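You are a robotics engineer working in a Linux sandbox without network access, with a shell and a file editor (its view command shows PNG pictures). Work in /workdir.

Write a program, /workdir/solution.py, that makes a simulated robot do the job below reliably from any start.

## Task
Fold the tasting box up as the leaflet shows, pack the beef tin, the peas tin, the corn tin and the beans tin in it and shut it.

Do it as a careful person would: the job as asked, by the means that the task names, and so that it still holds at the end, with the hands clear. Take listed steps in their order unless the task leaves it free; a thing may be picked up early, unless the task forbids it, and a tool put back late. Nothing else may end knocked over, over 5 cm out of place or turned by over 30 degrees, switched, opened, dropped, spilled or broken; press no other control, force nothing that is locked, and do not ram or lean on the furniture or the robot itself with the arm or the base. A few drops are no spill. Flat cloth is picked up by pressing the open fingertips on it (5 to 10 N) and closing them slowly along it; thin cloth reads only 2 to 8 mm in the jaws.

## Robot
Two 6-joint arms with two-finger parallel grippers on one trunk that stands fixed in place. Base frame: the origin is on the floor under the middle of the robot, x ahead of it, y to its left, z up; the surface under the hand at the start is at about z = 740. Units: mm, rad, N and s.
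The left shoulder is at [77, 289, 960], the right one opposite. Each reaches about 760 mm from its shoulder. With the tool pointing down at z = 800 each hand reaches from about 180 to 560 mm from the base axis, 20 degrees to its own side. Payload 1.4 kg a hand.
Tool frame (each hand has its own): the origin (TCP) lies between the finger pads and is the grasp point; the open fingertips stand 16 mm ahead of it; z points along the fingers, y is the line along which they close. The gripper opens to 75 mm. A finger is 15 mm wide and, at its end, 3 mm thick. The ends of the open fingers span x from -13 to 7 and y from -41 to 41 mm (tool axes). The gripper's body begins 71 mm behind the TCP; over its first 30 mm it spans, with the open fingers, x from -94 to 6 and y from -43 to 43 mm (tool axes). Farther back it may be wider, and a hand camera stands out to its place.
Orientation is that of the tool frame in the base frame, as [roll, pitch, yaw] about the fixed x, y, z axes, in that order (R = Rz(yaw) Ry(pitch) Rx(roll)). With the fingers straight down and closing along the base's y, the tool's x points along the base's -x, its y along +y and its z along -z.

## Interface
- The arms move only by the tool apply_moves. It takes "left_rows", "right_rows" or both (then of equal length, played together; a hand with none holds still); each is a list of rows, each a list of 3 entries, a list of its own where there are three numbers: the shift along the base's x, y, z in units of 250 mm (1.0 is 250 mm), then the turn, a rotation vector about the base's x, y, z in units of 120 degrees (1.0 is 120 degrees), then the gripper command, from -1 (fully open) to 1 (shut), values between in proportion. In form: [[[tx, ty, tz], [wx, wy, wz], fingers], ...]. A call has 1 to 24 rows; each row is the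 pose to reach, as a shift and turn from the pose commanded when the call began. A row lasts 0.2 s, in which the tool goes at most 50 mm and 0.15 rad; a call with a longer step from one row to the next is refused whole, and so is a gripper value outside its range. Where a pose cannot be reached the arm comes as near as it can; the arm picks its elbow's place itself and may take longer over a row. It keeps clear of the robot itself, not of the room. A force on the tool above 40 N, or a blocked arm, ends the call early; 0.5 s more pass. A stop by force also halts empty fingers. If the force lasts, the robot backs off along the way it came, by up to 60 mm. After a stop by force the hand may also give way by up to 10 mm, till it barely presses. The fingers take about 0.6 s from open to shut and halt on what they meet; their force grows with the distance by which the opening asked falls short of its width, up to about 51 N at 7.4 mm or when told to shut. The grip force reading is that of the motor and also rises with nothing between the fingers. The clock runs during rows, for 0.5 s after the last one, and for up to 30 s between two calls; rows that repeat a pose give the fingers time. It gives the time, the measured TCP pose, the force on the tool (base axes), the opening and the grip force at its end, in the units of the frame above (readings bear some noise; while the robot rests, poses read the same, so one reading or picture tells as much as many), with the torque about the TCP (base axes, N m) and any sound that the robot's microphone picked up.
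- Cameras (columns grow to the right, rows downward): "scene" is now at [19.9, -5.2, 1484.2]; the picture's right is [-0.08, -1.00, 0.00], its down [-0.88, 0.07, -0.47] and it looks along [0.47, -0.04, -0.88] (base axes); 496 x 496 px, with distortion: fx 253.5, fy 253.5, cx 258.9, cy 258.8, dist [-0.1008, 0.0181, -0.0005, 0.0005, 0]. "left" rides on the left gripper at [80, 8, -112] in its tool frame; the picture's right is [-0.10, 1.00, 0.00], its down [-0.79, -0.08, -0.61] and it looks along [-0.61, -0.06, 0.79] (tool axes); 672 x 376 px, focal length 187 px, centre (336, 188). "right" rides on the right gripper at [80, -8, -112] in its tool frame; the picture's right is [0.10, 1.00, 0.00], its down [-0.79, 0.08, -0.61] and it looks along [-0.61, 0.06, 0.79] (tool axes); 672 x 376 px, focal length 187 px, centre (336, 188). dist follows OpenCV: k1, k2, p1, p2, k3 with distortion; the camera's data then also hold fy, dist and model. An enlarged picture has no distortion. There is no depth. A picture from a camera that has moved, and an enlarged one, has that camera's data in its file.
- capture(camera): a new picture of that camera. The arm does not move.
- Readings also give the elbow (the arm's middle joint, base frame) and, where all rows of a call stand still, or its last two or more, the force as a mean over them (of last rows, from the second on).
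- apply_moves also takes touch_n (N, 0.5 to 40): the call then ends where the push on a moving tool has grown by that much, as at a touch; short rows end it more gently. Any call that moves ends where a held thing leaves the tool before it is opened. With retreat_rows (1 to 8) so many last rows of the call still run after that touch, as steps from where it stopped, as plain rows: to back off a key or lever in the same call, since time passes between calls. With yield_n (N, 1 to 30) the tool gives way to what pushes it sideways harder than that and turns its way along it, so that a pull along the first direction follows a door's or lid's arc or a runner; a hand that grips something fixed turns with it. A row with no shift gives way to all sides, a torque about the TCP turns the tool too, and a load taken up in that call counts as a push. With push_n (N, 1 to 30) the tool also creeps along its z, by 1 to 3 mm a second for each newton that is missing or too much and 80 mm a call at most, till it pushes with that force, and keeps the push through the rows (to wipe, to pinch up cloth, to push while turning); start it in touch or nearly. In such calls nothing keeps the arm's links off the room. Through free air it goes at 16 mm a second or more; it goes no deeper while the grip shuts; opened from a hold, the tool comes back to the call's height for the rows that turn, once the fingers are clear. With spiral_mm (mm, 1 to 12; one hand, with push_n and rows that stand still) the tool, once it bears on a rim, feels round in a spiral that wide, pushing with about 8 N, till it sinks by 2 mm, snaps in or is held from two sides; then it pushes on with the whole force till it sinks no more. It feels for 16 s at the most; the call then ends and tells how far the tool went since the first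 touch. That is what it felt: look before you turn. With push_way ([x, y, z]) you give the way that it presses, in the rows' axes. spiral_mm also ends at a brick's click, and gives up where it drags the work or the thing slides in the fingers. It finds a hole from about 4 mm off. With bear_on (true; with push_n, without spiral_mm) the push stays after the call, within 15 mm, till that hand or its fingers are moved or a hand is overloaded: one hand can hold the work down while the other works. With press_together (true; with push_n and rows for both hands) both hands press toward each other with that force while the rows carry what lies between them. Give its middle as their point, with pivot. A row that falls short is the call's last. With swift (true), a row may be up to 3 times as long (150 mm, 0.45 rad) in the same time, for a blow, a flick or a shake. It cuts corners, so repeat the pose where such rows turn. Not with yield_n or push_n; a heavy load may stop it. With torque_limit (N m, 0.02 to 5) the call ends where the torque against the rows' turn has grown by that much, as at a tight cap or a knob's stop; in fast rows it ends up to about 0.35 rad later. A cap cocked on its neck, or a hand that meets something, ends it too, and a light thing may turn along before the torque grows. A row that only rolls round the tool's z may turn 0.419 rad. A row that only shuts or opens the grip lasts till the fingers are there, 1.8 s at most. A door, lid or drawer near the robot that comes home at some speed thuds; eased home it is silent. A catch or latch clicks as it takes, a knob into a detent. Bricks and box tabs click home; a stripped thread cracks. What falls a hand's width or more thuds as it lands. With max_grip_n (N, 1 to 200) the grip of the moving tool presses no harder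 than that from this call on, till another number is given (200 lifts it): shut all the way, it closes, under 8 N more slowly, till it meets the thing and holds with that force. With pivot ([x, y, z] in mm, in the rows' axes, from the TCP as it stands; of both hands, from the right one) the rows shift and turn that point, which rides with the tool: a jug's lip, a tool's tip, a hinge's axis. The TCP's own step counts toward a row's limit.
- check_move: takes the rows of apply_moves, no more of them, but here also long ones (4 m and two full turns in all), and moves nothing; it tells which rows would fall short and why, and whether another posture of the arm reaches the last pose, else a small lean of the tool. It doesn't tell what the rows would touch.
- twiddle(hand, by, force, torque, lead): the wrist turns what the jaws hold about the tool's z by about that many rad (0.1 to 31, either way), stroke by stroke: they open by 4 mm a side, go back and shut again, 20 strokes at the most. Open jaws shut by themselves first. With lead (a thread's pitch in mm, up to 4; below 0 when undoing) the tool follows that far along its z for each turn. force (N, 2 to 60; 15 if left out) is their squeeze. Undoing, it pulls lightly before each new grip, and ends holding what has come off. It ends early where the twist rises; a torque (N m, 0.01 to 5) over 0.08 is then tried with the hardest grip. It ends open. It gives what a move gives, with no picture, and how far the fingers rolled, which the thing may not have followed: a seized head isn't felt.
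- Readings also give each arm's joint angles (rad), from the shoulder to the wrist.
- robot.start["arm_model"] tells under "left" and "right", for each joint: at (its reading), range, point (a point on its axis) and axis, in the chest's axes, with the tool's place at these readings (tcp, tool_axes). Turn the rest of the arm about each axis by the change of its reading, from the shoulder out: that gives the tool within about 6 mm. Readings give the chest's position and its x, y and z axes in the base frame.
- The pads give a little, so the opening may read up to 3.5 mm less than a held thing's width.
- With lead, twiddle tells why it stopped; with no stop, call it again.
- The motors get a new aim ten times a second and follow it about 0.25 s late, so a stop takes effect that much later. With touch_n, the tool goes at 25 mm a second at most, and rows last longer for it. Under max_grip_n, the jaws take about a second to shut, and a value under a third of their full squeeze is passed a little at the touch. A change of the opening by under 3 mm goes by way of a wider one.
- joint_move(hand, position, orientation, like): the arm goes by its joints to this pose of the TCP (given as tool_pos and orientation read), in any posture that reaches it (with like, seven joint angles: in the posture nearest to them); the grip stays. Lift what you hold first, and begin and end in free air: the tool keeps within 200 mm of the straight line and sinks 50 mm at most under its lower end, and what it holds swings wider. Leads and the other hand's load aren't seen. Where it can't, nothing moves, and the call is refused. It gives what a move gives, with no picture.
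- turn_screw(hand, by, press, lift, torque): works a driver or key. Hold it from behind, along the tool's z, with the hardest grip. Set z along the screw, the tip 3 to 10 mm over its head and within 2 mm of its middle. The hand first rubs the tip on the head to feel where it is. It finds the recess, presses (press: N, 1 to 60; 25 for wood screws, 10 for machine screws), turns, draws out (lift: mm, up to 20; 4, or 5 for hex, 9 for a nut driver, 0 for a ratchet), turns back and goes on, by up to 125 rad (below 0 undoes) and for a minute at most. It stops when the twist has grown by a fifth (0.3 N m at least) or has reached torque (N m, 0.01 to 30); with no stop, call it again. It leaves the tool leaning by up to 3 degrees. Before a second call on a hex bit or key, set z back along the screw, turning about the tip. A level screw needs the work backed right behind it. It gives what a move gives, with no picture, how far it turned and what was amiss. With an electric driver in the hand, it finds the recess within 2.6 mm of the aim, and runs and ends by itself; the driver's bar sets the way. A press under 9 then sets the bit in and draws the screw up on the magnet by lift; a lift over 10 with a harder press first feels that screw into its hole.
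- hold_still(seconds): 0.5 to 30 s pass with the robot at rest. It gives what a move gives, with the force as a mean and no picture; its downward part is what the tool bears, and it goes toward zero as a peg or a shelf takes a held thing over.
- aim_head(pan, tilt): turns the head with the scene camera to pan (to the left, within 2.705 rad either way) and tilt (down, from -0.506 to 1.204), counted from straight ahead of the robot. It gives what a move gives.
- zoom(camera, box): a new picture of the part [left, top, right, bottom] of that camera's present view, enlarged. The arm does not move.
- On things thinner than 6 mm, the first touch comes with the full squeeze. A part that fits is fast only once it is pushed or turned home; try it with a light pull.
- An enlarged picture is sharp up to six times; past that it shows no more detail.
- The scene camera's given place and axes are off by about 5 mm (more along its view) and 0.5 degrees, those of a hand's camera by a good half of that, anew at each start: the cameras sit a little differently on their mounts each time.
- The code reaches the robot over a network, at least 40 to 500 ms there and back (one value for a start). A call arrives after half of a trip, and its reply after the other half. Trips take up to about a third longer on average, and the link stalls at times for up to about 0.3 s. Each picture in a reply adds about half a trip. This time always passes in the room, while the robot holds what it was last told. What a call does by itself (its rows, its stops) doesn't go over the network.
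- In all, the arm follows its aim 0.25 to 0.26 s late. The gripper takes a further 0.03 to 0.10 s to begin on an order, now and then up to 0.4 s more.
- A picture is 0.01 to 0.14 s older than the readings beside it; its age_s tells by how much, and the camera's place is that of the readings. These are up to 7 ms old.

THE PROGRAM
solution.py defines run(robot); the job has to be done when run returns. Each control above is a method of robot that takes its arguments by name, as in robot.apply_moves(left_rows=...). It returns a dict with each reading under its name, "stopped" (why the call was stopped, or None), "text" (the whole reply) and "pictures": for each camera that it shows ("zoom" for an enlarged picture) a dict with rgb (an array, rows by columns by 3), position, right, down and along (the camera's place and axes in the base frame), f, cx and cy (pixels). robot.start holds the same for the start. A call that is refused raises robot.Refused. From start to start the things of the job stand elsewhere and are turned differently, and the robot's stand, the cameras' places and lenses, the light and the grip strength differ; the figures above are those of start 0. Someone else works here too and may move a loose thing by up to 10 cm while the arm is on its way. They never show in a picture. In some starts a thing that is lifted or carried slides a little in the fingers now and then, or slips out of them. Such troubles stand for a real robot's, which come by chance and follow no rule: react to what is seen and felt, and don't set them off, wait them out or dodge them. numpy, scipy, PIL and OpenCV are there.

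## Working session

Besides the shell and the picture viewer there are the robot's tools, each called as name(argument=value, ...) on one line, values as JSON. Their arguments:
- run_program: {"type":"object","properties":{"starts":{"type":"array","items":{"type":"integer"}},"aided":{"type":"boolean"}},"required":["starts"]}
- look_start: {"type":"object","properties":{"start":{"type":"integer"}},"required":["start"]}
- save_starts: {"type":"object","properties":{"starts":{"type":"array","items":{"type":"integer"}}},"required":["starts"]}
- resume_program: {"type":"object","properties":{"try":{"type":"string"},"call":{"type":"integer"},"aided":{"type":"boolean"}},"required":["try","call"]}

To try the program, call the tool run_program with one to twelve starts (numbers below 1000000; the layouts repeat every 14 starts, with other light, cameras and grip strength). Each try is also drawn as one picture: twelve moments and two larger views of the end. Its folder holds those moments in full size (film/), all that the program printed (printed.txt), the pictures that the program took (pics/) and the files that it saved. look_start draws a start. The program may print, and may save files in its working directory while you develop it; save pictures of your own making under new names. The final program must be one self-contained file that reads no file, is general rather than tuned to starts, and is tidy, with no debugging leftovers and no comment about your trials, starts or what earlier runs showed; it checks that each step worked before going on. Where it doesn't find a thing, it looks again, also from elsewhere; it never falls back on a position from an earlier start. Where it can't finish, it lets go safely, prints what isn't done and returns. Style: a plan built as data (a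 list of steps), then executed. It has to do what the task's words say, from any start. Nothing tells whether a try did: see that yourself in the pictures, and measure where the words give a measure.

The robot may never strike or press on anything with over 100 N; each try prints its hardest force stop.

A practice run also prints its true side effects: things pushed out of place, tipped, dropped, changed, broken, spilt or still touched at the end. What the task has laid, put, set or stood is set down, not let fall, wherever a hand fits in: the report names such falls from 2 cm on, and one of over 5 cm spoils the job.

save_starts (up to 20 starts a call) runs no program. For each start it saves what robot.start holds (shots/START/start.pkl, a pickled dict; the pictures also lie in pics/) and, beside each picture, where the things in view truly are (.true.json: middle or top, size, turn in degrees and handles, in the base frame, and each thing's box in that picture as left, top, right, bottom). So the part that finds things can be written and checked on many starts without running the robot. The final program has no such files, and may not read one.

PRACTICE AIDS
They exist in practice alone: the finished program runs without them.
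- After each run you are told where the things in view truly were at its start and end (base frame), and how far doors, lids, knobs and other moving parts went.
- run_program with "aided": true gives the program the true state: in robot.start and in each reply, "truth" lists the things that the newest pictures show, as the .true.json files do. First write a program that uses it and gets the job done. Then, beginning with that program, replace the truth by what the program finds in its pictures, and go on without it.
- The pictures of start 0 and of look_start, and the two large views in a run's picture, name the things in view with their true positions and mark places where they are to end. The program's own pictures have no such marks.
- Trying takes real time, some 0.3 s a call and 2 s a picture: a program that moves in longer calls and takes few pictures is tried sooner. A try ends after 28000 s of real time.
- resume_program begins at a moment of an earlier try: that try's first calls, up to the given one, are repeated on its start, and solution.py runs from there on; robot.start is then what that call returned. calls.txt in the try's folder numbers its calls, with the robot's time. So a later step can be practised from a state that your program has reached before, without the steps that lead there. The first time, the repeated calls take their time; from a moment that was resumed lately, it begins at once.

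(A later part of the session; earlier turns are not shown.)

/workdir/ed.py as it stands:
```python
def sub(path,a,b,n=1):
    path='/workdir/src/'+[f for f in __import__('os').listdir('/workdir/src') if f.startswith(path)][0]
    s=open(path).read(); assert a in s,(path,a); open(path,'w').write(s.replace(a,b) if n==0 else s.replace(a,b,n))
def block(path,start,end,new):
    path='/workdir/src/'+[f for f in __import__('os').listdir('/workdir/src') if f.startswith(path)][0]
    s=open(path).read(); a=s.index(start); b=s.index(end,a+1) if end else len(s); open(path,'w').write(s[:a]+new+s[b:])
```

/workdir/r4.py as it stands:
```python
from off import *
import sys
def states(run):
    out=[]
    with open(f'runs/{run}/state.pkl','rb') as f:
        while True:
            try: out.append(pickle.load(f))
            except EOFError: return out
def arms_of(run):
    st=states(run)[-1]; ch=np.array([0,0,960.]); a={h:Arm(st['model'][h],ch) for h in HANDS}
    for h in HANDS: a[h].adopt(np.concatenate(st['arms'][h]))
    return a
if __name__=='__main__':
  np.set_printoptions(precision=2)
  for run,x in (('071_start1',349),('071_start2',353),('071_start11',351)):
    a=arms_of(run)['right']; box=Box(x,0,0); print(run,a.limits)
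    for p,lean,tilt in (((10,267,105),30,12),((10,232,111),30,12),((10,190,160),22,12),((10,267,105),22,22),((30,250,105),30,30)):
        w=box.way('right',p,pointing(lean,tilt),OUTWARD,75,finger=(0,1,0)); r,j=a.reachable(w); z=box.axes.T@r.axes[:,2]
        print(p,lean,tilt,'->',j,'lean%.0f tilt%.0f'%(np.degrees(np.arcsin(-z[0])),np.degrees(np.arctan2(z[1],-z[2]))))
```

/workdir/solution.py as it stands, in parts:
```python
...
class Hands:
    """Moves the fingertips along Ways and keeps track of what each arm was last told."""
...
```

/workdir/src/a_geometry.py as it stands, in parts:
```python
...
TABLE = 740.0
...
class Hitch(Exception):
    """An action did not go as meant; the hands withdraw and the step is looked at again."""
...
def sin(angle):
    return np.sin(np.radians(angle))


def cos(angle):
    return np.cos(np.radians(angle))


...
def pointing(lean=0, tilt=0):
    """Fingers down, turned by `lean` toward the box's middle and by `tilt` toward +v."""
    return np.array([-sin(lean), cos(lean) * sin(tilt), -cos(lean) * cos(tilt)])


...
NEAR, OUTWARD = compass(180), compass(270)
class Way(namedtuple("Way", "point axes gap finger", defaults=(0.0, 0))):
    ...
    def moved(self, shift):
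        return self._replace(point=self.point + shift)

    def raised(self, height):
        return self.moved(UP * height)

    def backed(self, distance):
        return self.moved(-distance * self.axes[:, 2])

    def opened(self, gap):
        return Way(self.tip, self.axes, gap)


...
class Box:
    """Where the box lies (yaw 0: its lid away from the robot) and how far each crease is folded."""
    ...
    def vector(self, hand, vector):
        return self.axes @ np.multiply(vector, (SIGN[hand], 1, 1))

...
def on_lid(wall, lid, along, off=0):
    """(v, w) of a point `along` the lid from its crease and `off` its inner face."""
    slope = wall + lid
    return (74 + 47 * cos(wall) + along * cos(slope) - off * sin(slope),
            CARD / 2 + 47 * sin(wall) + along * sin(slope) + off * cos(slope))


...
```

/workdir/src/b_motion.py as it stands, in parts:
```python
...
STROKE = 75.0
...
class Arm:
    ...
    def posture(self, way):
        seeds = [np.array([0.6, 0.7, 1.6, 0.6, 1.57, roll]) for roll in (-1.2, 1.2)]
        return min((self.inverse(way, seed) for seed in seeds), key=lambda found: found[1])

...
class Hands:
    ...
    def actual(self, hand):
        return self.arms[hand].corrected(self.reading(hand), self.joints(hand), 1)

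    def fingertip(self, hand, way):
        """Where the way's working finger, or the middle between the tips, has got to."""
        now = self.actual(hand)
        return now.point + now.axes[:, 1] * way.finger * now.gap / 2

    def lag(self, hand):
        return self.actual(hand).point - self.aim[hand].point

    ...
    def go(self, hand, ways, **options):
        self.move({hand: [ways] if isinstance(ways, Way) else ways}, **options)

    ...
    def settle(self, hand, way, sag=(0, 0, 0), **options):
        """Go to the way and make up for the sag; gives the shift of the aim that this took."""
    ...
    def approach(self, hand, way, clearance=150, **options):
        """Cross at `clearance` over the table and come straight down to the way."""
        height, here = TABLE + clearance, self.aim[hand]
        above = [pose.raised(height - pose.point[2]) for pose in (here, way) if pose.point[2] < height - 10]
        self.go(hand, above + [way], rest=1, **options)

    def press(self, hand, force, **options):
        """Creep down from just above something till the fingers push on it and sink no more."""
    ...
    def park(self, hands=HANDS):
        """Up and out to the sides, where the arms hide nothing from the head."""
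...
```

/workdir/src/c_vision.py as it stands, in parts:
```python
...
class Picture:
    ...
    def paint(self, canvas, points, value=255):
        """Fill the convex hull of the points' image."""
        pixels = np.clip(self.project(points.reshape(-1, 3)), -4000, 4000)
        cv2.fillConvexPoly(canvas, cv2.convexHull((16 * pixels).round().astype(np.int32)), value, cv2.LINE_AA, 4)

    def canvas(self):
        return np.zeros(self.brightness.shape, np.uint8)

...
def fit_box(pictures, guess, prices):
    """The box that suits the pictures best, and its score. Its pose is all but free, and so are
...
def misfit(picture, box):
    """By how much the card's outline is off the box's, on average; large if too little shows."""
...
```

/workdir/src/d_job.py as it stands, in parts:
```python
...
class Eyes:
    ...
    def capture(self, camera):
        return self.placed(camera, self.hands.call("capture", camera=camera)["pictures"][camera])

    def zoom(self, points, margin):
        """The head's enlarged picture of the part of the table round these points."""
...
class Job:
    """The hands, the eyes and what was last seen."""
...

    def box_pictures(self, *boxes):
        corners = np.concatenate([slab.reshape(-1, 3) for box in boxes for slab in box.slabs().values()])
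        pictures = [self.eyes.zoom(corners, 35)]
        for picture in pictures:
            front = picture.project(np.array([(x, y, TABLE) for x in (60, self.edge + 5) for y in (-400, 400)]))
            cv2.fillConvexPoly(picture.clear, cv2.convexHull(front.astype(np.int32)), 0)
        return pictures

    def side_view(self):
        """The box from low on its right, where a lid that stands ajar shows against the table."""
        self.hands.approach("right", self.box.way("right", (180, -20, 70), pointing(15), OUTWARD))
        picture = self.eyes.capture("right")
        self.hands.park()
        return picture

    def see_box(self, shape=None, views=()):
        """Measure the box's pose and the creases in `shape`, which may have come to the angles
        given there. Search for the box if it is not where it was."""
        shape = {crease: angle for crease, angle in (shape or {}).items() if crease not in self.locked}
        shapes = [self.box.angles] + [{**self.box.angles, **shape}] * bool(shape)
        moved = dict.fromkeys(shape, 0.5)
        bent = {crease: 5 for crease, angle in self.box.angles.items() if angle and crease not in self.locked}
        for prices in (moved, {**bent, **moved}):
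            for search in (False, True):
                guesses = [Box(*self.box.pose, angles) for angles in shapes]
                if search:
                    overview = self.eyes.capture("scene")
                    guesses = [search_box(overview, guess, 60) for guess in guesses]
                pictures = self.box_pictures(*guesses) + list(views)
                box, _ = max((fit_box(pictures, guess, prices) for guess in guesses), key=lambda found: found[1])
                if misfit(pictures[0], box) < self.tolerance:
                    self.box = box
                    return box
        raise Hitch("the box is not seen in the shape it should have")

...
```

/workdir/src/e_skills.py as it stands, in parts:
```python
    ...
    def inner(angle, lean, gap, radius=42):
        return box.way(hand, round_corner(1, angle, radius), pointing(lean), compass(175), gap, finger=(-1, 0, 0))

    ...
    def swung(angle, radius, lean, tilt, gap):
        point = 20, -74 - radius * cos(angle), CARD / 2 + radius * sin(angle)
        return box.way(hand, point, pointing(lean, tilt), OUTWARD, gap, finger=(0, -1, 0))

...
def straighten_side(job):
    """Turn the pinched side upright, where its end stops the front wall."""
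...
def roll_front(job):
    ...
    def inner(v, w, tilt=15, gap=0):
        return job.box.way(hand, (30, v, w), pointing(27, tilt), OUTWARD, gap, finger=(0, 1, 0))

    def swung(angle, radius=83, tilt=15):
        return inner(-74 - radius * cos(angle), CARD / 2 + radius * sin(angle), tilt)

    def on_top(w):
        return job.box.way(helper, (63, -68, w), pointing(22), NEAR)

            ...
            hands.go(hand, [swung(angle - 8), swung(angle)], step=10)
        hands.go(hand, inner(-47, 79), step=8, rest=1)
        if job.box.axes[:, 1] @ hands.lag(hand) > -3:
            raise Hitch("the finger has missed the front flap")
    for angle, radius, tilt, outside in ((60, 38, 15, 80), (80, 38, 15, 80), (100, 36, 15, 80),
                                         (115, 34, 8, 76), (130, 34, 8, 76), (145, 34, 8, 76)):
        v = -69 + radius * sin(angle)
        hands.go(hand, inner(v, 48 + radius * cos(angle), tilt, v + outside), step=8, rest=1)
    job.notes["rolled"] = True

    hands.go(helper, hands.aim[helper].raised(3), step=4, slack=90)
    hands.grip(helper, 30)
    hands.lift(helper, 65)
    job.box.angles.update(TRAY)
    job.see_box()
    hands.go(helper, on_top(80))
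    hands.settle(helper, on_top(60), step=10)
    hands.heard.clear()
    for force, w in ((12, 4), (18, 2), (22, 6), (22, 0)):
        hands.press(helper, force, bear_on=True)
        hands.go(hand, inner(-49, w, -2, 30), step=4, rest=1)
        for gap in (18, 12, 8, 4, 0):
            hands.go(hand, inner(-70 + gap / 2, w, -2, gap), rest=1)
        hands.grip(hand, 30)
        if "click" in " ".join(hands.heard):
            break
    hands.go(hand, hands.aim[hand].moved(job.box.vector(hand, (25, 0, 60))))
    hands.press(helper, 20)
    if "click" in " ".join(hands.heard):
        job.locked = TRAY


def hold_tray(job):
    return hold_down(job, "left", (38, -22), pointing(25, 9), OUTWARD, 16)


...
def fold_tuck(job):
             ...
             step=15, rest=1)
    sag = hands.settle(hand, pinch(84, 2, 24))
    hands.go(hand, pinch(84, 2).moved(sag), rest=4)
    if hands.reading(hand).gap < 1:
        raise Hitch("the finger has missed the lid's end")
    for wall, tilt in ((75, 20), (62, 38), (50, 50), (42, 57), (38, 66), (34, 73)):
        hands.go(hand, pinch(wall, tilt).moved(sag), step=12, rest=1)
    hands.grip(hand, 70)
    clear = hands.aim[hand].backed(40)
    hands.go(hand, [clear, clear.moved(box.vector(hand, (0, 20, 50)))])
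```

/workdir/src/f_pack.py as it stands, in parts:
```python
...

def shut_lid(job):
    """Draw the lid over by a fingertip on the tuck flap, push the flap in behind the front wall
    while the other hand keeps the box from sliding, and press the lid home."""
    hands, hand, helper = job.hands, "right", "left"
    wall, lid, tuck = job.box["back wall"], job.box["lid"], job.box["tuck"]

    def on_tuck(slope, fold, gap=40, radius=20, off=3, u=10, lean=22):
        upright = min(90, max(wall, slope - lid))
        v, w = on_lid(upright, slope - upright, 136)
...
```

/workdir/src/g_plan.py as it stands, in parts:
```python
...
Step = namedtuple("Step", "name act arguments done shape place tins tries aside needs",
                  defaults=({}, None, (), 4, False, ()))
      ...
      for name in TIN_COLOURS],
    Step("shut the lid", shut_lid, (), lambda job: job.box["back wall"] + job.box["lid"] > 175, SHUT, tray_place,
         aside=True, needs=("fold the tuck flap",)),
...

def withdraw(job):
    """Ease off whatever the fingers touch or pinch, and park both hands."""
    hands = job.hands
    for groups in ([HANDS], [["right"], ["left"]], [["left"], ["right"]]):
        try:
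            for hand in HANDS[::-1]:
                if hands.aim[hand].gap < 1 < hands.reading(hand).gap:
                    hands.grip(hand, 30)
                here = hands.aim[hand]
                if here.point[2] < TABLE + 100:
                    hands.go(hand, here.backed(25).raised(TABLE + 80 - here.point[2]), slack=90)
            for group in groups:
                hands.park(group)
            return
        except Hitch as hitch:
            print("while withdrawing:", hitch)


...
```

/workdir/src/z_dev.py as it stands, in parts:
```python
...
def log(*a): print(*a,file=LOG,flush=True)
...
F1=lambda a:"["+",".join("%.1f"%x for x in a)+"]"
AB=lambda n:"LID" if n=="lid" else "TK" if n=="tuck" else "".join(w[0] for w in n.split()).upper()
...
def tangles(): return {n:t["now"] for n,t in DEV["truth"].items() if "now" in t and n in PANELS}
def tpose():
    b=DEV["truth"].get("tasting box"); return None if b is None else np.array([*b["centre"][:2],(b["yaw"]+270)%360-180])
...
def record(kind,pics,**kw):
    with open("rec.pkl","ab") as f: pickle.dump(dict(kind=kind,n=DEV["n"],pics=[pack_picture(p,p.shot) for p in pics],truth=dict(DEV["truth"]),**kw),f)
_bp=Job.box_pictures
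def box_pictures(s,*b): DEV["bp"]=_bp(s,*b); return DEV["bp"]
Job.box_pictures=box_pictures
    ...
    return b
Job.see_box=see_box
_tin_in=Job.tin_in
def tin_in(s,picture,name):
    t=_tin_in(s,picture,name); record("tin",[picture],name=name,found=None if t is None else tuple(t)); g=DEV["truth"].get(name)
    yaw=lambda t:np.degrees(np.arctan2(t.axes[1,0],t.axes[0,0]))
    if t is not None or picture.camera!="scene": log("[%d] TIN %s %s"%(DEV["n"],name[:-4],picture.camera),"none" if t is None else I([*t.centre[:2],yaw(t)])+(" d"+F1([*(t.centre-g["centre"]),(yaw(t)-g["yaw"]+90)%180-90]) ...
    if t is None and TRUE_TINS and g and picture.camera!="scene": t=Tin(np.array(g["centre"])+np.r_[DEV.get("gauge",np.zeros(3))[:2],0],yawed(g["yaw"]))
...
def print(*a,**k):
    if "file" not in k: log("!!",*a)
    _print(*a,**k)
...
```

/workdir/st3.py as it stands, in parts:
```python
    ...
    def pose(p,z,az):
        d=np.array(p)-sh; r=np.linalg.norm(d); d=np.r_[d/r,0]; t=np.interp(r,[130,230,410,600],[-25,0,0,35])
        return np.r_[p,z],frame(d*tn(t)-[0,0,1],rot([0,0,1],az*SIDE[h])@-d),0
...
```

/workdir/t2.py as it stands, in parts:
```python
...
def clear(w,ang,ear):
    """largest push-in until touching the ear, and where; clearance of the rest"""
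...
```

```bash
cd /workdir; python3 - <<'E'
from ed import *
block('f','def shut_lid',None,'''def lid_slope(box):
    return box["back wall"] + box["lid"]


def draw_lid_over(job, hand):
    """Hook the far finger behind the lid's end and push the lid over by its outer face,
    till the tuck flap hangs over the front wall, just under the near finger."""
    hands, wall, lid = job.hands, job.box["back wall"], job.box["lid"]

    def hook(slope, off=2, gap=STROKE):
        upright = min(90, max(wall, slope - lid))
        lean, tilt = np.interp(slope, (35, 90), (34, 22)), np.interp(slope, (95, 150), (12, 5))
        v, w = on_lid(upright, slope - upright, 136)
        down = max(slope, 90 + tilt)
        point = 10, v - 26 * cos(down) + off * sin(down), w - 26 * sin(down) - off * cos(down)
        return job.box.way(hand, point, pointing(lean, tilt), OUTWARD, gap, finger=(0, 1, 0))

    behind = hook(wall + lid, 26)
    hands.approach(hand, behind.backed(90), clearance=230)
    hands.settle(hand, behind)
    hands.go(hand, hook(wall + lid, 0), step=8)
    for slopes in (range(40, 111, 10), (120, 130, 140, 150, 156)):
        hands.go(hand, [hook(slope) for slope in slopes if slope > wall + lid + 5], step=12, rest=1)
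        seen = job.glance({"back wall": 90, "lid": slopes[-1] - 90})
        if lid_slope(seen) < slopes[-1] - 25:
            raise Hitch("the lid has not come along with the finger")
        job.box = Box(*seen.pose, job.box.angles)
    sag = hands.settle(hand, hook(156), step=5)
    hands.go(hand, hook(156, gap=44).moved(sag), rest=3)


def shut_lid(job):
    """Draw the lid over and push its tuck flap in behind the front wall with the near finger,
    while the other hand keeps the box from sliding."""
    hands, hand, helper = job.hands, "right", "left"
    draw_lid_over(job, hand)
    box = job.box

    def backstop(u, v, w):
        return box.way(helper, (u, v, w), pointing(20, 5), OUTWARD)

    def on_tuck(slope, fold):
        v, w = on_lid(90, slope - 90, 136)
        down = slope + fold
        point = 8, v + 24 * cos(down) + 3 * sin(down), w + 24 * sin(down) - 3 * cos(down)
        return box.way(hand, point, pointing(22, 20), OUTWARD, 40, finger=(0, -1, 0))

    hands.go(helper, [backstop(150, 92, 110).opened(0), backstop(40, 92, 40), backstop(0, 92, 14)], rest=1)
    hands.settle(helper, backstop(0, 89, 10), step=5)
    hands.press(helper, 15, bear_on=True)
    extra = np.zeros(3)
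    for slope, fold, tries in ((156, 74, 1), (157, 88, 2), (158, 107, 4), (164, 107, 3), (168, 101, 2)):
        way = on_tuck(slope, fold)
        for _ in range(tries):
            hands.go(hand, way.moved(extra), step=5, rest=1, slack=60)
            _, v, w = box.axes.T @ (way.point - hands.fingertip(hand, way))
            if max(abs(v), abs(w)) < 1.5 or tries == 1:
                break
            push = np.clip(1.6 * v, -8, 8)
            extra = extra + box.axes @ (0, push, np.clip(0.8 * w, -8, 8) + 0.35 * push)
    hands.go(hand, hands.aim[hand].moved(0.7 * hands.lag(hand)), step=5, rest=1)

    here = hands.aim[helper]
    hands.go(helper, [here.moved(box.vector(helper, step)) for step in ((0, 12, 20), (60, 25, 90))])
    hands.park([helper])
    for tilt, v, w in ((10, -28, 63), (0, -28, 63), (-10, -27, 62), (-20, -24, 60), (-22, -22, 54)):
        hands.go(hand, box.way(hand, (10, v, w), pointing(22, tilt), OUTWARD, 40, finger=(0, 1, 0)), step=4, rest=1)
    hands.go(hand, hands.aim[hand].raised(25), step=4)


def press_lid(job):
    """Press the lid down near its front till it lies level with the walls."""
    hands, hand = job.hands, "right"
    way = job.box.way(hand, (0, -35, 49), pointing(15), OUTWARD)
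    hands.approach(hand, way.raised(50))
    for height in (6, 2, -1, -4, -7, -10):
        hands.go(hand, way.raised(height), step=4, rest=1)
        if hands.actual(hand).point[2] < way.point[2]:
            break
    hands.go(hand, way.raised(30), step=6)
    job.notes["pressed"] = True


''')
block('g','    Step("shut the lid"',']\n\n\ndef withdraw','''    Step("shut the lid", shut_lid, (), lambda job: lid_slope(job.box) > 160, SHUT, tray_place,
         aside=True, needs=("fold the tuck flap",)),
    Step("press the lid home", press_lid, (), lambda job: "pressed" in job.notes and lid_slope(job.box) > 177,
         SHUT, aside=True, needs=("shut the lid",)),
''')
block('d','    def side_view','    def see_box','''    def side_view(self):
        """The box from low on its right, where a lid that stands ajar shows against the table."""
        self.hands.approach("right", self.box.way("right", (200, -10, 60), pointing(40), NEAR))
        picture = self.eyes.capture("right")
        self.hands.park()
        table = picture.canvas()
        picture.paint(table, np.array([(x, y, TABLE) for x in (self.edge + 5, 650) for y in (self.box.pose[1] - 150, 560)]))
        picture.clear *= table > 127
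        return picture

    def glance(self, shape):
        """The box as it looks while a hand hides much of it and should hold its creases at `shape`."""
        guesses = [self.box, Box(*self.box.pose, {**self.box.angles, **shape})]
        pictures = self.box_pictures(*guesses)
        return max((fit_box(pictures, guess, dict.fromkeys(shape, 0.5)) for guess in guesses), key=lambda found: found[1])[0]

''')
sub('d','''        moved = dict.fromkeys(shape, 0.5)
''','''        moved = dict.fromkeys(shape, 0.5)
        if not self.locked:
            moved["back wall"] = 2  # the lid's end may ride up on something flat
''')
sub('d','''    def box_pictures(self, *boxes):''','''    def box_pictures(self, *boxes, margin=35):''')
sub('d','self.eyes.zoom(corners, 35)','self.eyes.zoom(corners, margin)')
sub('d','pictures = self.box_pictures(*guesses) + list(views)','pictures = self.box_pictures(*guesses, margin=80 if search else 35) + list(views)')
sub('z','def box_pictures(s,*b): DEV["bp"]=_bp(s,*b); return DEV["bp"]','def box_pictures(s,*b,**k): DEV["bp"]=_bp(s,*b,**k); return DEV["bp"]')
sub('z','Job.see_box=see_box','''Job.see_box=see_box
_gl=Job.glance
def glance(s,shape):
    b=_gl(s,shape); a=tangles(); p=tpose(); record("glance",DEV["bp"],before=(s.box.pose,s.box.angles),shape=shape,after=(b.pose,b.angles),fail=False)
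    log("[%d] GLANCE %s%s mis%.1f"%(DEV["n"],F1(b.pose),"" if p is None else " d"+F1(b.pose-p),misfit(DEV["bp"][0],b))," ".join("%s=%.0f/%.0f"%(AB(n),b[n],a.get(n,-99)) for n in shape)); return b
Job.glance=glance''')
# roll
block('e','    def on_top(w):','    job.notes["rolled"] = True','''    def outer(v, w, tilt, gap):
        return job.box.way(hand, (30, v, w), pointing(27, tilt), OUTWARD, gap, finger=(0, -1, 0))

    def roll(*stages):
        for angle, radius, tilt, outside in stages:
            v = -69 + radius * sin(angle)
            hands.go(hand, inner(v, 48 + radius * cos(angle), tilt, v + outside), step=8, rest=1)

    def on_top(v, w):
        return job.box.way(helper, (63, v, w), pointing(22), NEAR)

    hands.approach(hand, inner(-168, 120, 5), clearance=120)
    if job.notes.get("rolled"):
        straighten_side(job)
        hands.go(hand, [outer(*stage) for stage in ((-135, 70, 35, 75), (-116, 24, 35, 75), (-95, 31, 35, 65),
                                                    (-74, 30, 35, 48), (-73, 28, 18, 41))], step=10, rest=1)
    else:
        hands.go(hand, [swung(19, 104, 5), swung(21, 88, 8), swung(30), swung(40)], step=20)
        hands.go(hand, [swung(50), swung(60), swung(70)], step=10)
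        straighten_side(job)
        for angle in (85, 100):
            hands.go(hand, [swung(angle - 8), swung(angle)], step=10)
        hands.go(hand, inner(-47, 79), step=8, rest=1)
        if job.box.axes[:, 1] @ hands.lag(hand) > -3:
            raise Hitch("the finger has missed the front flap")
        roll((60, 38, 15, 80), (80, 38, 15, 80), (100, 36, 15, 80))
    roll((115, 34, 8, 76), (130, 34, 8, 76), (145, 34, 8, 76))
''')
sub('e','''    hands.go(helper, on_top(80))
    hands.settle(helper, on_top(60), step=10)
    hands.heard.clear()
''','''    hands.heard.clear()
    for v in (-68.5, -74, -63):
        hands.go(helper, [hands.aim[helper].raised(max(0, TABLE + 70 - hands.aim[helper].point[2])), on_top(v, 75)])
        hands.settle(helper, on_top(v, 58), step=10)
        hands.press(helper, 12, bear_on=True)
        if hands.actual(helper).point[2] > TABLE + 42:
            break
''')
sub('e','''    for force, w in ((12, 4), (18, 2), (22, 6), (22, 0)):
        hands.press(helper, force, bear_on=True)
        hands.go(hand, inner(-49''','''    for force, w in ((18, 4), (22, 2), (22, 6), (22, 0)):
        hands.go(hand, inner(-49''')
sub('e','''        if "click" in " ".join(hands.heard):
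            break
    hands.go(hand, hands.aim[hand].moved(job''','''        if "click" in " ".join(hands.heard):
            break
        hands.press(helper, force, bear_on=True)
    hands.go(hand, hands.aim[hand].moved(job''')
sub('e','pointing(25, 9), OUTWARD, 16)','pointing(25, 9), OUTWARD, 10)')
sub('e','''    clear = hands.aim[hand].backed(40)
    hands.go(hand, [clear, clear.moved(box.vector(hand, (0, 20, 50)))])''','''    hands.go(hand, [hands.aim[hand].moved(box.vector(hand, step)) for step in ((15, -12, 8), (25, -15, 45), (70, -5, 100))])''')
E
sed -n '/^def roll_front/,/^def hold_tray/p' src/e_skills.py | tail -32; cat > r5.py <<'E'
from r4 import *
np.set_printoptions(precision=2)
a=arms_of('073_start14')['right']
for x,y in ((310,-25),(324,0),(377,20),(440,0)):
  box=Box(x,y,0)
  w=box.way("right", (200, -10, 60), pointing(40), NEAR); print(x,y,a.posture(w))
print(a.limits)
E
python3 r5.py
```

```text
            raise Hitch("the finger has missed the front flap")
        roll((60, 38, 15, 80), (80, 38, 15, 80), (100, 36, 15, 80))
    roll((115, 34, 8, 76), (130, 34, 8, 76), (145, 34, 8, 76))
    job.notes["rolled"] = True

    hands.go(helper, hands.aim[helper].raised(3), step=4, slack=90)
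    hands.grip(helper, 30)
    hands.lift(helper, 65)
    job.box.angles.update(TRAY)
    job.see_box()
    hands.heard.clear()
    for v in (-68.5, -74, -63):
        hands.go(helper, [hands.aim[helper].raised(max(0, TABLE + 70 - hands.aim[helper].point[2])), on_top(v, 75)])
        hands.settle(helper, on_top(v, 58), step=10)
        hands.press(helper, 12, bear_on=True)
        if hands.actual(helper).point[2] > TABLE + 42:
            break
    for force, w in ((18, 4), (22, 2), (22, 6), (22, 0)):
        hands.go(hand, inner(-49, w, -2, 30), step=4, rest=1)
        for gap in (18, 12, 8, 4, 0):
            hands.go(hand, inner(-70 + gap / 2, w, -2, gap), rest=1)
        hands.grip(hand, 30)
        if "click" in " ".join(hands.heard):
            break
        hands.press(helper, force, bear_on=True)
    hands.go(hand, hands.aim[hand].moved(job.box.vector(hand, (25, 0, 60))))
    hands.press(helper, 20)
    if "click" in " ".join(hands.heard):
        job.locked = TRAY


def hold_tray(job):
310 -25 (array([-0.16,  0.46,  2.17,  0.72,  0.89, -0.18]), 0.0006271188988124357)
324 0 (array([-0.07,  0.48,  2.14,  0.66,  0.88, -0.06]), 0.0003152050258837138)
377 20 (array([-0.  ,  0.62,  1.9 ,  0.71,  0.88,  0.02]), 0.0013995208326159731)
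440 0 (array([-0.05,  0.83,  1.51,  0.92,  0.88, -0.04]), 0.0009954502498970472)
[[-2.51 -1.47  0.6  -1.47  0.1  -1.99]
 [ 2.95  1.99  2.98  1.47  3.04  1.99]]
```

```bash
cd /workdir; python3 - <<'E'
from ed import *
sub('f','[hook(slope) for slope in slopes if slope > wall + lid + 5]','[hook(max(slope, wall + lid)) for slope in slopes]')
E
cat > x6.py <<'E'

_lift=Hands.lift
def lift(s,hand,height):
    _lift(s,hand,height)
    if "fault" not in DEV and int(abs(DEV["model"]["left"]["at"][0])*1000)%4==0: DEV["fault"]=1; raise Hitch("practice fault")
Hands.lift=lift
E
grep -n "\.lift(" src/*.py; ./mk.py CHECK=True TRIES=3 exp=x6.py; python3 -m pyflakes solution.py 2>/dev/null | head
```

```text
src/e_skills.py:393:    hands.lift(helper, 65)
```

run_program(starts=[28,29,30,31,33,34,35,36,37,38,39,41], aided=true)

```text
start 28: the program ran to its end; ended at 622 s after 518 calls; force stops 0; side effects: none; picture: runs/074_start28/film.png
truly, at the start (base frame, mm): tasting box middle [467.0, -88.0, 741.0], turned -124.0 degrees; beef tin middle [390.0, 220.0, 750.0], turned 71.0 degrees; tasting box inside top [469.0, -89.0, 743.0], turned -124.0 degrees; peas tin middle [533.0, 219.0, 750.0], turned 160.0 degrees; corn tin middle [274.0, -228.0, 750.0], turned -139.0 degrees; beans tin middle [407.0, -279.0, 750.0], turned -158.0 degrees; tasting box right front ear middle [323.0, -124.0, 741.0], turned to -0.0 degrees (shut 90.0, open 0.0); tasting box right side middle [406.0, -180.0, 741.0], turned to 0.0 degrees (shut 90.0, open 0.0); tasting box front wall middle [386.0, -34.0, 741.0], turned to -0.0 degrees (shut 90.0, open 0.0); tasting box wall top middle [364.0, -19.0, 741.0], turned to -0.0 degrees (shut 90.0, open 0.0); tasting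 box inner wall middle [342.0, -4.0, 741.0], turned to 0.0 degrees (shut 90.0, open 0.0); tasting box right back ear middle [487.0, -234.0, 741.0], turned to 0.0 degrees (shut 90.0, open 0.0); tasting box back wall middle [549.0, -143.0, 741.0], turned to -0.0 degrees (shut 90.0, open 0.0); tasting box left front ear middle [445.0, 59.0, 741.0], turned to -0.0 degrees (shut 90.0, open 0.0); tasting box left side middle [529.0, 3.0, 741.0], turned to 0.0 degrees (shut 90.0, open 0.0); tasting box right lid wing middle [573.0, -279.0, 741.0], turned to 0.0 degrees (shut 90.0, open 0.0)
truly, at the end (base frame, mm): tasting box middle [435.0, -12.0, 741.0], turned -97.0 degrees; beef tin middle [390.0, 220.0, 750.0], turned 71.0 degrees; tasting box inside top [437.0, -12.0, 743.0], turned -97.0 degrees; peas tin middle [496.0, 272.0, 750.0], turned 167.0 degrees; corn tin middle [329.0, -360.0, 750.0], turned -170.0 degrees; beans tin middle [407.0, -279.0, 750.0], turned -158.0 degrees; tasting box left front ear middle [348.0, 94.0, 764.0], turned to -8.5 degrees (shut 90.0, open 0.0); cup bracket middle [559.0, -655.0, 744.0], turned -90.0 degrees; catch beaker middle [616.0, -540.0, 779.0], turned -90.0 degrees; tasting box right side middle [424.0, -99.0, 765.0], turned to 86.5 degrees (shut 90.0, open 0.0); tasting box right front ear middle [347.0, -62.0, 767.0], turned to 69.6 degrees (shut 90.0, open 0.0); tasting box left side middle [446.0, 77.0, 765.0], turned to 81.2 degrees (shut 90.0, open 0.0)
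truly, parts that move: tasting box right front ear turns from 90 (shut) to 0 (open) degrees: -0 at the start, -50.3 to 134.1 on the way, 69.6 at the end; tasting box right side turns from 90 (shut) to 0 (open) degrees: 0 at the start, 0 to 152.9 on the way, 86.5 at the end; tasting box front wall turns from 90 (shut) to 0 (open) degrees: -0 at the start, -0 to 3.1 on the way, 0 at the end; tasting box wall top turns from 90 (shut) to 0 (open) degrees: -0 at the start, -0 to -0 on the way, 0 at the end; tasting box inner wall turns from 90 (shut) to 0 (open) degrees: 0 at the start, 0 to 0 on the way, -0 at the end; tasting box right back ear turns from 90 (shut) to 0 (open) degrees: 0 at the start, -50.3 to 3.9 on the way, 3.8 at the end; tasting box back wall turns from 90 (shut) to 0 (open) degrees: -0 at the start, -0 to 14.9 on the way, 0.3 at the end; tasting box left front ear turns from 90 (shut) to 0 (open) degrees: -0 at the start, -24.6 to 0.2 on the way, -8.5 at the end
Not done: fold in the right back ear; fold in the left front ear; fold in the left back ear; raise the front wall; roll the inner wall down into its slots; fold the lid's right wing; fold the lid's left wing; raise the back wall; fold the tuck flap; pack the beef tin; pack the peas tin; pack the corn tin; pack the beans tin; shut the lid; press the lid home

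start 29: the program ran to its end; ended at 1483 s after 1354 calls; force stops 0; side effects: none; picture: runs/074_start29/film.png
truly, at the start (base frame, mm): tasting box middle [331.0, -46.0, 741.0], turned -88.0 degrees; beef tin middle [201.0, 180.0, 750.0], turned -178.0 degrees; tasting box inside top [333.0, -46.0, 743.0], turned -88.0 degrees; peas tin middle [455.0, 154.0, 750.0], turned 141.0 degrees; corn tin middle [505.0, -322.0, 750.0], turned -162.0 degrees; beans tin middle [352.0, -255.0, 750.0], turned 107.0 degrees; tasting box right side middle [335.0, -156.0, 741.0], turned to 0.0 degrees (shut 90.0, open 0.0); tasting box right back ear middle [432.0, -152.0, 741.0], turned to 0.0 degrees (shut 90.0, open 0.0); tasting box right front ear middle [235.0, -160.0, 741.0], turned to -0.0 degrees (shut 90.0, open 0.0); tasting box left front ear middle [227.0, 60.0, 741.0], turned to -0.0 degrees (shut 90.0, open 0.0); tasting box left side middle [327.0, 64.0, 741.0], turned to 0.0 degrees (shut 90.0, open 0.0); tasting box back wall middle [429.0, -42.0, 741.0], turned to -0.0 degrees (shut 90.0, open 0.0); tasting box front wall middle [233.0, -50.0, 741.0], turned to -0.0 degrees (shut 90.0, open 0.0); tasting box wall top middle [207.0, -51.0, 741.0], turned to -0.0 degrees (shut 90.0, open 0.0); tasting box inner wall middle [180.0, -52.0, 741.0], turned to 0.0 degrees (shut 90.0, open 0.0); tasting box right lid wing middle [528.0, -139.0, 741.0], turned to 0.0 degrees (shut 90.0, open 0.0)
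truly, at the end (base frame, mm): tasting box middle [168.0, -17.0, 741.0], turned -113.0 degrees; beef tin middle [217.0, 3.0, 753.0], turned 68.0 degrees; peas tin middle [161.0, 29.0, 753.0], turned 69.0 degrees; corn tin middle [191.0, -63.0, 753.0], turned -114.0 degrees; tasting box right lid wing middle [289.0, -156.0, 820.0], turned to 92.0 degrees (shut 90.0, open 0.0); tasting box right back ear middle [211.0, -100.0, 765.0], turned to 87.7 degrees (shut 90.0, open 0.0); tasting box right side middle [134.0, -97.0, 765.0], turned to 89.8 degrees (shut 90.0, open 0.0); tasting box lid flap middle [379.0, -106.0, 858.0], turned to 64.7 degrees (shut 90.0, open 0.0); tasting box lid middle [327.0, -84.0, 803.0], turned to -0.1 degrees (shut 90.0, open 0.0); tasting box back wall middle [255.0, -53.0, 754.0], turned to 32.0 degrees (shut 90.0, open 0.0); tasting box left lid wing middle [352.0, -7.0, 820.0], turned to 96.2 degrees (shut 90.0, open 0.0); tasting box left back ear middle [257.0, 11.0, 765.0], turned to 87.3 degrees (shut 90.0, open 0.0); tasting box left side middle [201.0, 63.0, 765.0], turned to 89.1 degrees (shut 90.0, open 0.0)
truly, parts that move: tasting box right side turns from 90 (shut) to 0 (open) degrees: 0 at the start, 0 to 149.5 on the way, 89.8 at the end; tasting box right back ear turns from 90 (shut) to 0 (open) degrees: 0 at the start, -36.8 to 172 on the way, 87.7 at the end; tasting box right front ear turns from 90 (shut) to 0 (open) degrees: -0 at the start, -36.9 to 134.9 on the way, 89.6 at the end; tasting box left front ear turns from 90 (shut) to 0 (open) degrees: -0 at the start, -28.1 to 134.8 on the way, 89.6 at the end; tasting box left side turns from 90 (shut) to 0 (open) degrees: 0 at the start, 0 to 147.1 on the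 way, 89.1 at the end; tasting box back wall turns from 90 (shut) to 0 (open) degrees: -0 at the start, -2.7 to 90.4 on the way, 32 at the end; tasting box front wall turns from 90 (shut) to 0 (open) degrees: -0 at the start, -0.1 to 90.7 on the way, 89.4 at the end; tasting box wall top turns from 90 (shut) to 0 (open) degrees: -0 at the start, -0 to 98.7 on the way, 88.6 at the end
fold the tuck flap: the finger has missed the lid's end
shut the lid: a hand did not get where it was sent
shut the lid: the peas tin is not to be seen
shut the lid: a hand did not get where it was sent
shut the lid: the peas tin is not to be seen
shut the lid: a hand did not get where it was sent
Not done: shut the lid; press the lid home

start 30: the program ran to its end; ended at 984 s after 699 calls; force stops 0; side effects: none; picture: runs/074_start30/film.png
truly, at the start (base frame, mm): tasting box middle [469.0, 47.0, 741.0], turned -73.0 degrees; beef tin middle [425.0, 276.0, 750.0], turned -141.0 degrees; tasting box inside top [470.0, 48.0, 743.0], turned -73.0 degrees; peas tin middle [556.0, 457.0, 750.0], turned 115.0 degrees; corn tin middle [488.0, -162.0, 750.0], turned -126.0 degrees; beans tin middle [650.0, -127.0, 750.0], turned -62.0 degrees; tasting box left front ear middle [341.0, 123.0, 741.0], turned to -0.0 degrees (shut 90.0, open 0.0); tasting box left side middle [436.0, 152.0, 741.0], turned to 0.0 degrees (shut 90.0, open 0.0); tasting box front wall middle [375.0, 18.0, 741.0], turned to -0.0 degrees (shut 90.0, open 0.0); tasting box wall top middle [350.0, 10.0, 741.0], turned to -0.0 degrees (shut 90.0, open 0.0); tasting box left back ear middle [529.0, 181.0, 741.0], turned to 0.0 degrees (shut 90.0, open 0.0); tasting box inner wall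 middle [324.0, 2.0, 741.0], turned to 0.0 degrees (shut 90.0, open 0.0); tasting box back wall middle [562.0, 76.0, 741.0], turned to -0.0 degrees (shut 90.0, open 0.0); tasting box left lid wing middle [624.0, 200.0, 741.0], turned to 0.0 degrees (shut 90.0, open 0.0); tasting box right front ear middle [406.0, -88.0, 741.0], turned to -0.0 degrees (shut 90.0, open 0.0); tasting box right side middle [501.0, -58.0, 741.0], turned to 0.0 degrees (shut 90.0, open 0.0)
truly, at the end (base frame, mm): tasting box middle [288.0, -509.0, 741.0], turned -175.0 degrees; beef tin middle [425.0, 276.0, 750.0], turned -141.0 degrees; tasting box inside top [288.0, -511.0, 743.0], turned -175.0 degrees; peas tin middle [493.0, 409.0, 750.0], turned 112.0 degrees; corn tin middle [476.0, -245.0, 750.0], turned -143.0 degrees; beans tin middle [491.0, -400.0, 750.0], turned -93.0 degrees; tasting box inner wall middle [279.0, -421.0, 802.0], turned to 33.6 degrees (shut 90.0, open 0.0); tasting box wall top middle [278.0, -406.0, 781.0], turned to 47.6 degrees (shut 90.0, open 0.0); tasting box right front ear middle [219.0, -439.0, 769.0], turned to 79.8 degrees (shut 90.0, open 0.0); tasting box front wall middle [279.0, -420.0, 760.0], turned to 49.8 degrees (shut 90.0, open 0.0); tasting box right side middle [198.0, -518.0, 765.0], turned to 81.1 degrees (shut 90.0, open 0.0); tasting box left side middle [377.0, -501.0, 765.0], turned to 82.6 degrees (shut 90.0, open 0.0); tasting box right back ear middle [230.0, -584.0, 769.0], turned to 94.3 degrees (shut 90.0, open 0.0); tasting box left back ear middle [357.0, -574.0, 768.0], turned to 90.3 degrees (shut 90.0, open 0.0); tasting box back wall middle [296.0, -607.0, 742.0], turned to 0.5 degrees (shut 90.0, open 0.0);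 tasting box lid middle [305.0, -699.0, 742.0], turned to -0.4 degrees (shut 90.0, open 0.0)
truly, parts that move: tasting box left front ear turns from 90 (shut) to 0 (open) degrees: -0 at the start, -32.8 to 131.5 on the way, 81 at the end; tasting box left side turns from 90 (shut) to 0 (open) degrees: 0 at the start, 0 to 148.3 on the way, 82.6 at the end; tasting box front wall turns from 90 (shut) to 0 (open) degrees: -0 at the start, -0.1 to 90.7 on the way, 49.8 at the end; tasting box wall top turns from 90 (shut) to 0 (open) degrees: -0 at the start, -0 to 83.2 on the way, 47.6 at the end; tasting box left back ear turns from 90 (shut) to 0 (open) degrees: 0 at the start, -32.8 to 172 on the way, 90.3 at the end; tasting box inner wall turns from 90 (shut) to 0 (open) degrees: 0 at the start, 0 to 64.6 on the way, 33.6 at the end; tasting box back wall turns from 90 (shut) to 0 (open) degrees: -0 at the start, -0 to 15 on the way, 0.5 at the end; tasting box left lid wing turns from 90 (shut) to 0 (open) degrees: 0 at the start, 0 to 1.3 on the way, 1.2 at the end
fold up the right side: the beans tin has been moved
roll the inner wall down into its slots: practice fault
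roll the inner wall down into its slots: the box is not seen in the shape it should have
roll the inner wall down into its slots: the box is not seen in the shape it should have
roll the inner wall down into its slots: the box is not seen in the shape it should have
roll the inner wall down into its slots: the box is not seen in the shape it should have
roll the inner wall down into its slots: the box is not seen in the shape it should have
Not done: roll the inner wall down into its slots; fold the lid's right wing; fold the lid's left wing; raise the back wall; fold the tuck flap; pack the beef tin; pack the peas tin; pack the corn tin; pack the beans tin; shut the lid; press the lid home

start 31: the program ran to its end; ended at 1467 s after 1316 calls; force stops 1, the hardest at 40 N; side effects: tasting box on the floor; tin corn is still touched; picture: runs/074_start31/film.png
truly, at the start (base frame, mm): tasting box middle [362.0, 69.0, 741.0], turned -96.0 degrees; beef tin middle [397.0, 423.0, 750.0], turned -14.0 degrees; tasting box inside top [364.0, 69.0, 743.0], turned -96.0 degrees; peas tin middle [481.0, 334.0, 750.0], turned -24.0 degrees; corn tin middle [393.0, -199.0, 750.0], turned 69.0 degrees; beans tin middle [522.0, -176.0, 750.0], turned -7.0 degrees; tasting box right front ear middle [252.0, -30.0, 741.0], turned to -0.0 degrees (shut 90.0, open 0.0); tasting box right side middle [351.0, -41.0, 741.0], turned to 0.0 degrees (shut 90.0, open 0.0); tasting box front wall middle [265.0, 79.0, 741.0], turned to -0.0 degrees (shut 90.0, open 0.0); tasting box wall top middle [238.0, 81.0, 741.0], turned to -0.0 degrees (shut 90.0, open 0.0); tasting box inner wall middle [212.0, 84.0, 741.0], turned to -0.0 degrees (shut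 90.0, open 0.0); tasting box right back ear middle [448.0, -50.0, 741.0], turned to 0.0 degrees (shut 90.0, open 0.0); tasting box back wall middle [460.0, 59.0, 741.0], turned to -0.0 degrees (shut 90.0, open 0.0); tasting box left front ear middle [274.0, 188.0, 741.0], turned to -0.0 degrees (shut 90.0, open 0.0); tasting box left side middle [374.0, 178.0, 741.0], turned to 0.0 degrees (shut 90.0, open 0.0); tasting box right lid wing middle [545.0, -50.0, 741.0], turned to 0.0 degrees (shut 90.0, open 0.0)
truly, at the end (base frame, mm): tasting box middle [254.0, -172.0, 102.0], turned -130.0 degrees; beef tin middle [183.0, -134.0, 65.0], turned -63.0 degrees; peas tin middle [252.0, -136.0, 68.0], turned -130.0 degrees; corn tin middle [144.0, -102.0, 71.0], turned 57.0 degrees; beans tin middle [201.0, -197.0, 71.0], turned 50.0 degrees; cup bracket middle [559.0, -555.0, 744.0], turned -90.0 degrees; catch beaker middle [616.0, -440.0, 779.0], turned -90.0 degrees
truly, parts that move: tasting box right front ear turns from 90 (shut) to 0 (open) degrees: -0 at the start, -16.9 to 131.2 on the way, 89.6 at the end; tasting box right side turns from 90 (shut) to 0 (open) degrees: 0 at the start, 0 to 143 on the way, 89.2 at the end; tasting box front wall turns from 90 (shut) to 0 (open) degrees: -0 at the start, -0 to 90.6 on the way, 89.4 at the end; tasting box wall top turns from 90 (shut) to 0 (open) degrees: -0 at the start, -0.1 to 88.3 on the way, 87.4 at the end; tasting box inner wall turns from 90 (shut) to 0 (open) degrees: -0 at the start, -0 to 99.3 on the way, 91.7 at the end; tasting box right back ear turns from 90 (shut) to 0 (open) degrees: 0 at the start, -16.9 to 172 on the way, 92.4 at the end; tasting box back wall turns from 90 (shut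) to 0 (open) degrees: -0 at the start, -0.2 to 90.5 on the way, 50.6 at the end; tasting box left front ear turns from 90 (shut) to 0 (open) degrees: -0 at the start, -32.7 to 134.6 on the way, 89.6 at the end
fold in the left back ear: stopped in row 1 (right hand): the force on the tool passed its limit at 40 N (the readings are from after the stop); the commanded pose is now the measured one
fold the tuck flap: the finger has missed the lid's end
while withdrawing: a hand did not get where it was sent
shut the lid: a hand did not get where it was sent
shut the lid: the box is not seen in the shape it should have
shut the lid: the box is not seen in the shape it should have
shut the lid: the box is not seen in the shape it should have
shut the lid: the lid has not come along with the finger
shut the lid: the box is not seen in the shape it should have
Not done: shut the lid; press the lid home

start 33: the program ran to its end; ended at 1326 s after 1233 calls; force stops 0; side effects: none; picture: runs/074_start33/film.png
truly, at the start (base frame, mm): tasting box middle [408.0, -23.0, 741.0], turned -102.0 degrees; beef tin middle [224.0, 186.0, 750.0], turned -104.0 degrees; tasting box inside top [410.0, -23.0, 743.0], turned -102.0 degrees; peas tin middle [476.0, 233.0, 750.0], turned 138.0 degrees; corn tin middle [229.0, -258.0, 750.0], turned -36.0 degrees; beans tin middle [447.0, -228.0, 750.0], turned 74.0 degrees; tasting box left front ear middle [333.0, 106.0, 741.0], turned to -0.0 degrees (shut 90.0, open 0.0); tasting box right side middle [385.0, -131.0, 741.0], turned to 0.0 degrees (shut 90.0, open 0.0); tasting box right front ear middle [287.0, -110.0, 741.0], turned to -0.0 degrees (shut 90.0, open 0.0); tasting box left side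 middle [431.0, 85.0, 741.0], turned to 0.0 degrees (shut 90.0, open 0.0); tasting box wall top middle [286.0, 3.0, 741.0], turned to -0.0 degrees (shut 90.0, open 0.0); tasting box inner wall middle [260.0, 9.0, 741.0], turned to 0.0 degrees (shut 90.0, open 0.0); tasting box front wall middle [312.0, -2.0, 741.0], turned to -0.0 degrees (shut 90.0, open 0.0); tasting box right back ear middle [480.0, -151.0, 741.0], turned to 0.0 degrees (shut 90.0, open 0.0); tasting box back wall middle [504.0, -43.0, 741.0], turned to -0.0 degrees (shut 90.0, open 0.0); tasting box left back ear middle [526.0, 65.0, 741.0], turned to 0.0 degrees (shut 90.0, open 0.0)
truly, at the end (base frame, mm): tasting box middle [328.0, 6.0, 741.0], turned -90.0 degrees; beef tin middle [371.0, 43.0, 753.0], turned -90.0 degrees; tasting box inside top [330.0, 6.0, 743.0], turned -90.0 degrees; peas tin middle [305.0, 45.0, 753.0], turned 89.0 degrees; corn tin middle [371.0, -28.0, 753.0], turned 89.0 degrees; beans tin middle [305.0, -30.0, 753.0], turned 89.0 degrees; catch beaker middle [566.0, -540.0, 779.0], turned -90.0 degrees; cup bracket middle [509.0, -655.0, 744.0], turned -90.0 degrees; tasting box left side middle [328.0, 93.0, 765.0], turned to 89.0 degrees (shut 90.0, open 0.0); tasting box right side middle [328.0, -80.0, 765.0], turned to 89.6 degrees (shut 90.0, open 0.0); tasting box left lid wing middle [451.0, 88.0, 847.0], turned to 89.0 degrees (shut 90.0, open 0.0); tasting box right lid wing middle [450.0, -76.0, 847.0], turned to 91.0 degrees (shut 90.0, open 0.0); tasting box left back ear middle [399.0, 66.0, 765.0], turned to 89.8 degrees (shut 90.0, open 0.0); tasting box right back ear middle [399.0, -54.0, 765.0], turned to 89.8 degrees (shut 90.0, open 0.0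)
truly, parts that move: tasting box left front ear turns from 90 (shut) to 0 (open) degrees: -0 at the start, -26 to 133.3 on the way, 89.6 at the end; tasting box right side turns from 90 (shut) to 0 (open) degrees: 0 at the start, 0 to 149.5 on the way, 89.6 at the end; tasting box right front ear turns from 90 (shut) to 0 (open) degrees: -0 at the start, -38.1 to 133.8 on the way, 89.6 at the end; tasting box left side turns from 90 (shut) to 0 (open) degrees: 0 at the start, -0.1 to 146 on the way, 89 at the end; tasting box wall top turns from 90 (shut) to 0 (open) degrees: -0 at the start, -0 to 91.9 on the way, 86.2 at the end; tasting box inner wall turns from 90 (shut) to 0 (open) degrees: 0 at the start, 0 to 110.2 on the way, 92.9 at the end; tasting box front wall turns from 90 (shut) to 0 (open) degrees: -0 at the start, -0 to 90.6 on the way, 89.4 at the end; tasting box right back ear turns from 90 (shut) to 0 (open) degrees: 0 at the start, -38 to 172 on the way, 89.8 at the end
shut the lid: a hand did not get where it was sent
shut the lid: the beef tin has been moved
shut the lid: the finger has found nothing to press on
Not done: shut the lid; press the lid home

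start 34: the program ran to its end; ended at 1661 s after 1300 calls; force stops 1, the hardest at 60 N; side effects: none; picture: runs/074_start34/film.png
truly, at the start (base frame, mm): tasting box middle [378.0, -6.0, 741.0], turned -64.0 degrees; beef tin middle [325.0, 197.0, 750.0], turned -64.0 degrees; tasting box inside top [379.0, -5.0, 743.0], turned -64.0 degrees; peas tin middle [478.0, 287.0, 750.0], turned -142.0 degrees; corn tin middle [330.0, -266.0, 750.0], turned 105.0 degrees; beans tin middle [504.0, -197.0, 750.0], turned -30.0 degrees; tasting box right front ear middle [337.0, -149.0, 741.0], turned to -0.0 degrees (shut 90.0, open 0.0); tasting box front wall middle [290.0, -49.0, 741.0], turned to -0.0 degrees (shut 90.0, open 0.0); tasting box wall top middle [266.0, -61.0, 741.0], turned to -0.0 degrees (shut 90.0, open 0.0); tasting box inner wall middle [242.0, -73.0, 741.0], turned to 0.0 degrees (shut 90.0, open 0.0); tasting box right side middle [427.0, -105.0, 741.0], turned to 0.0 degrees (shut 90.0, open 0.0); tasting box left front ear middle [240.0, 48.0, 741.0], turned to -0.0 degrees (shut 90.0, open 0.0); tasting box left side middle [329.0, 93.0, 741.0], turned to 0.0 degrees (shut 90.0, open 0.0); tasting box right back ear middle [514.0, -61.0, 741.0], turned to 0.0 degrees (shut 90.0, open 0.0); tasting box back wall middle [466.0, 37.0, 741.0], turned to -0.0 degrees (shut 90.0, open 0.0); tasting box left back ear middle [416.0, 136.0, 741.0], turned to 0.0 degrees (shut 90.0, open 0.0)
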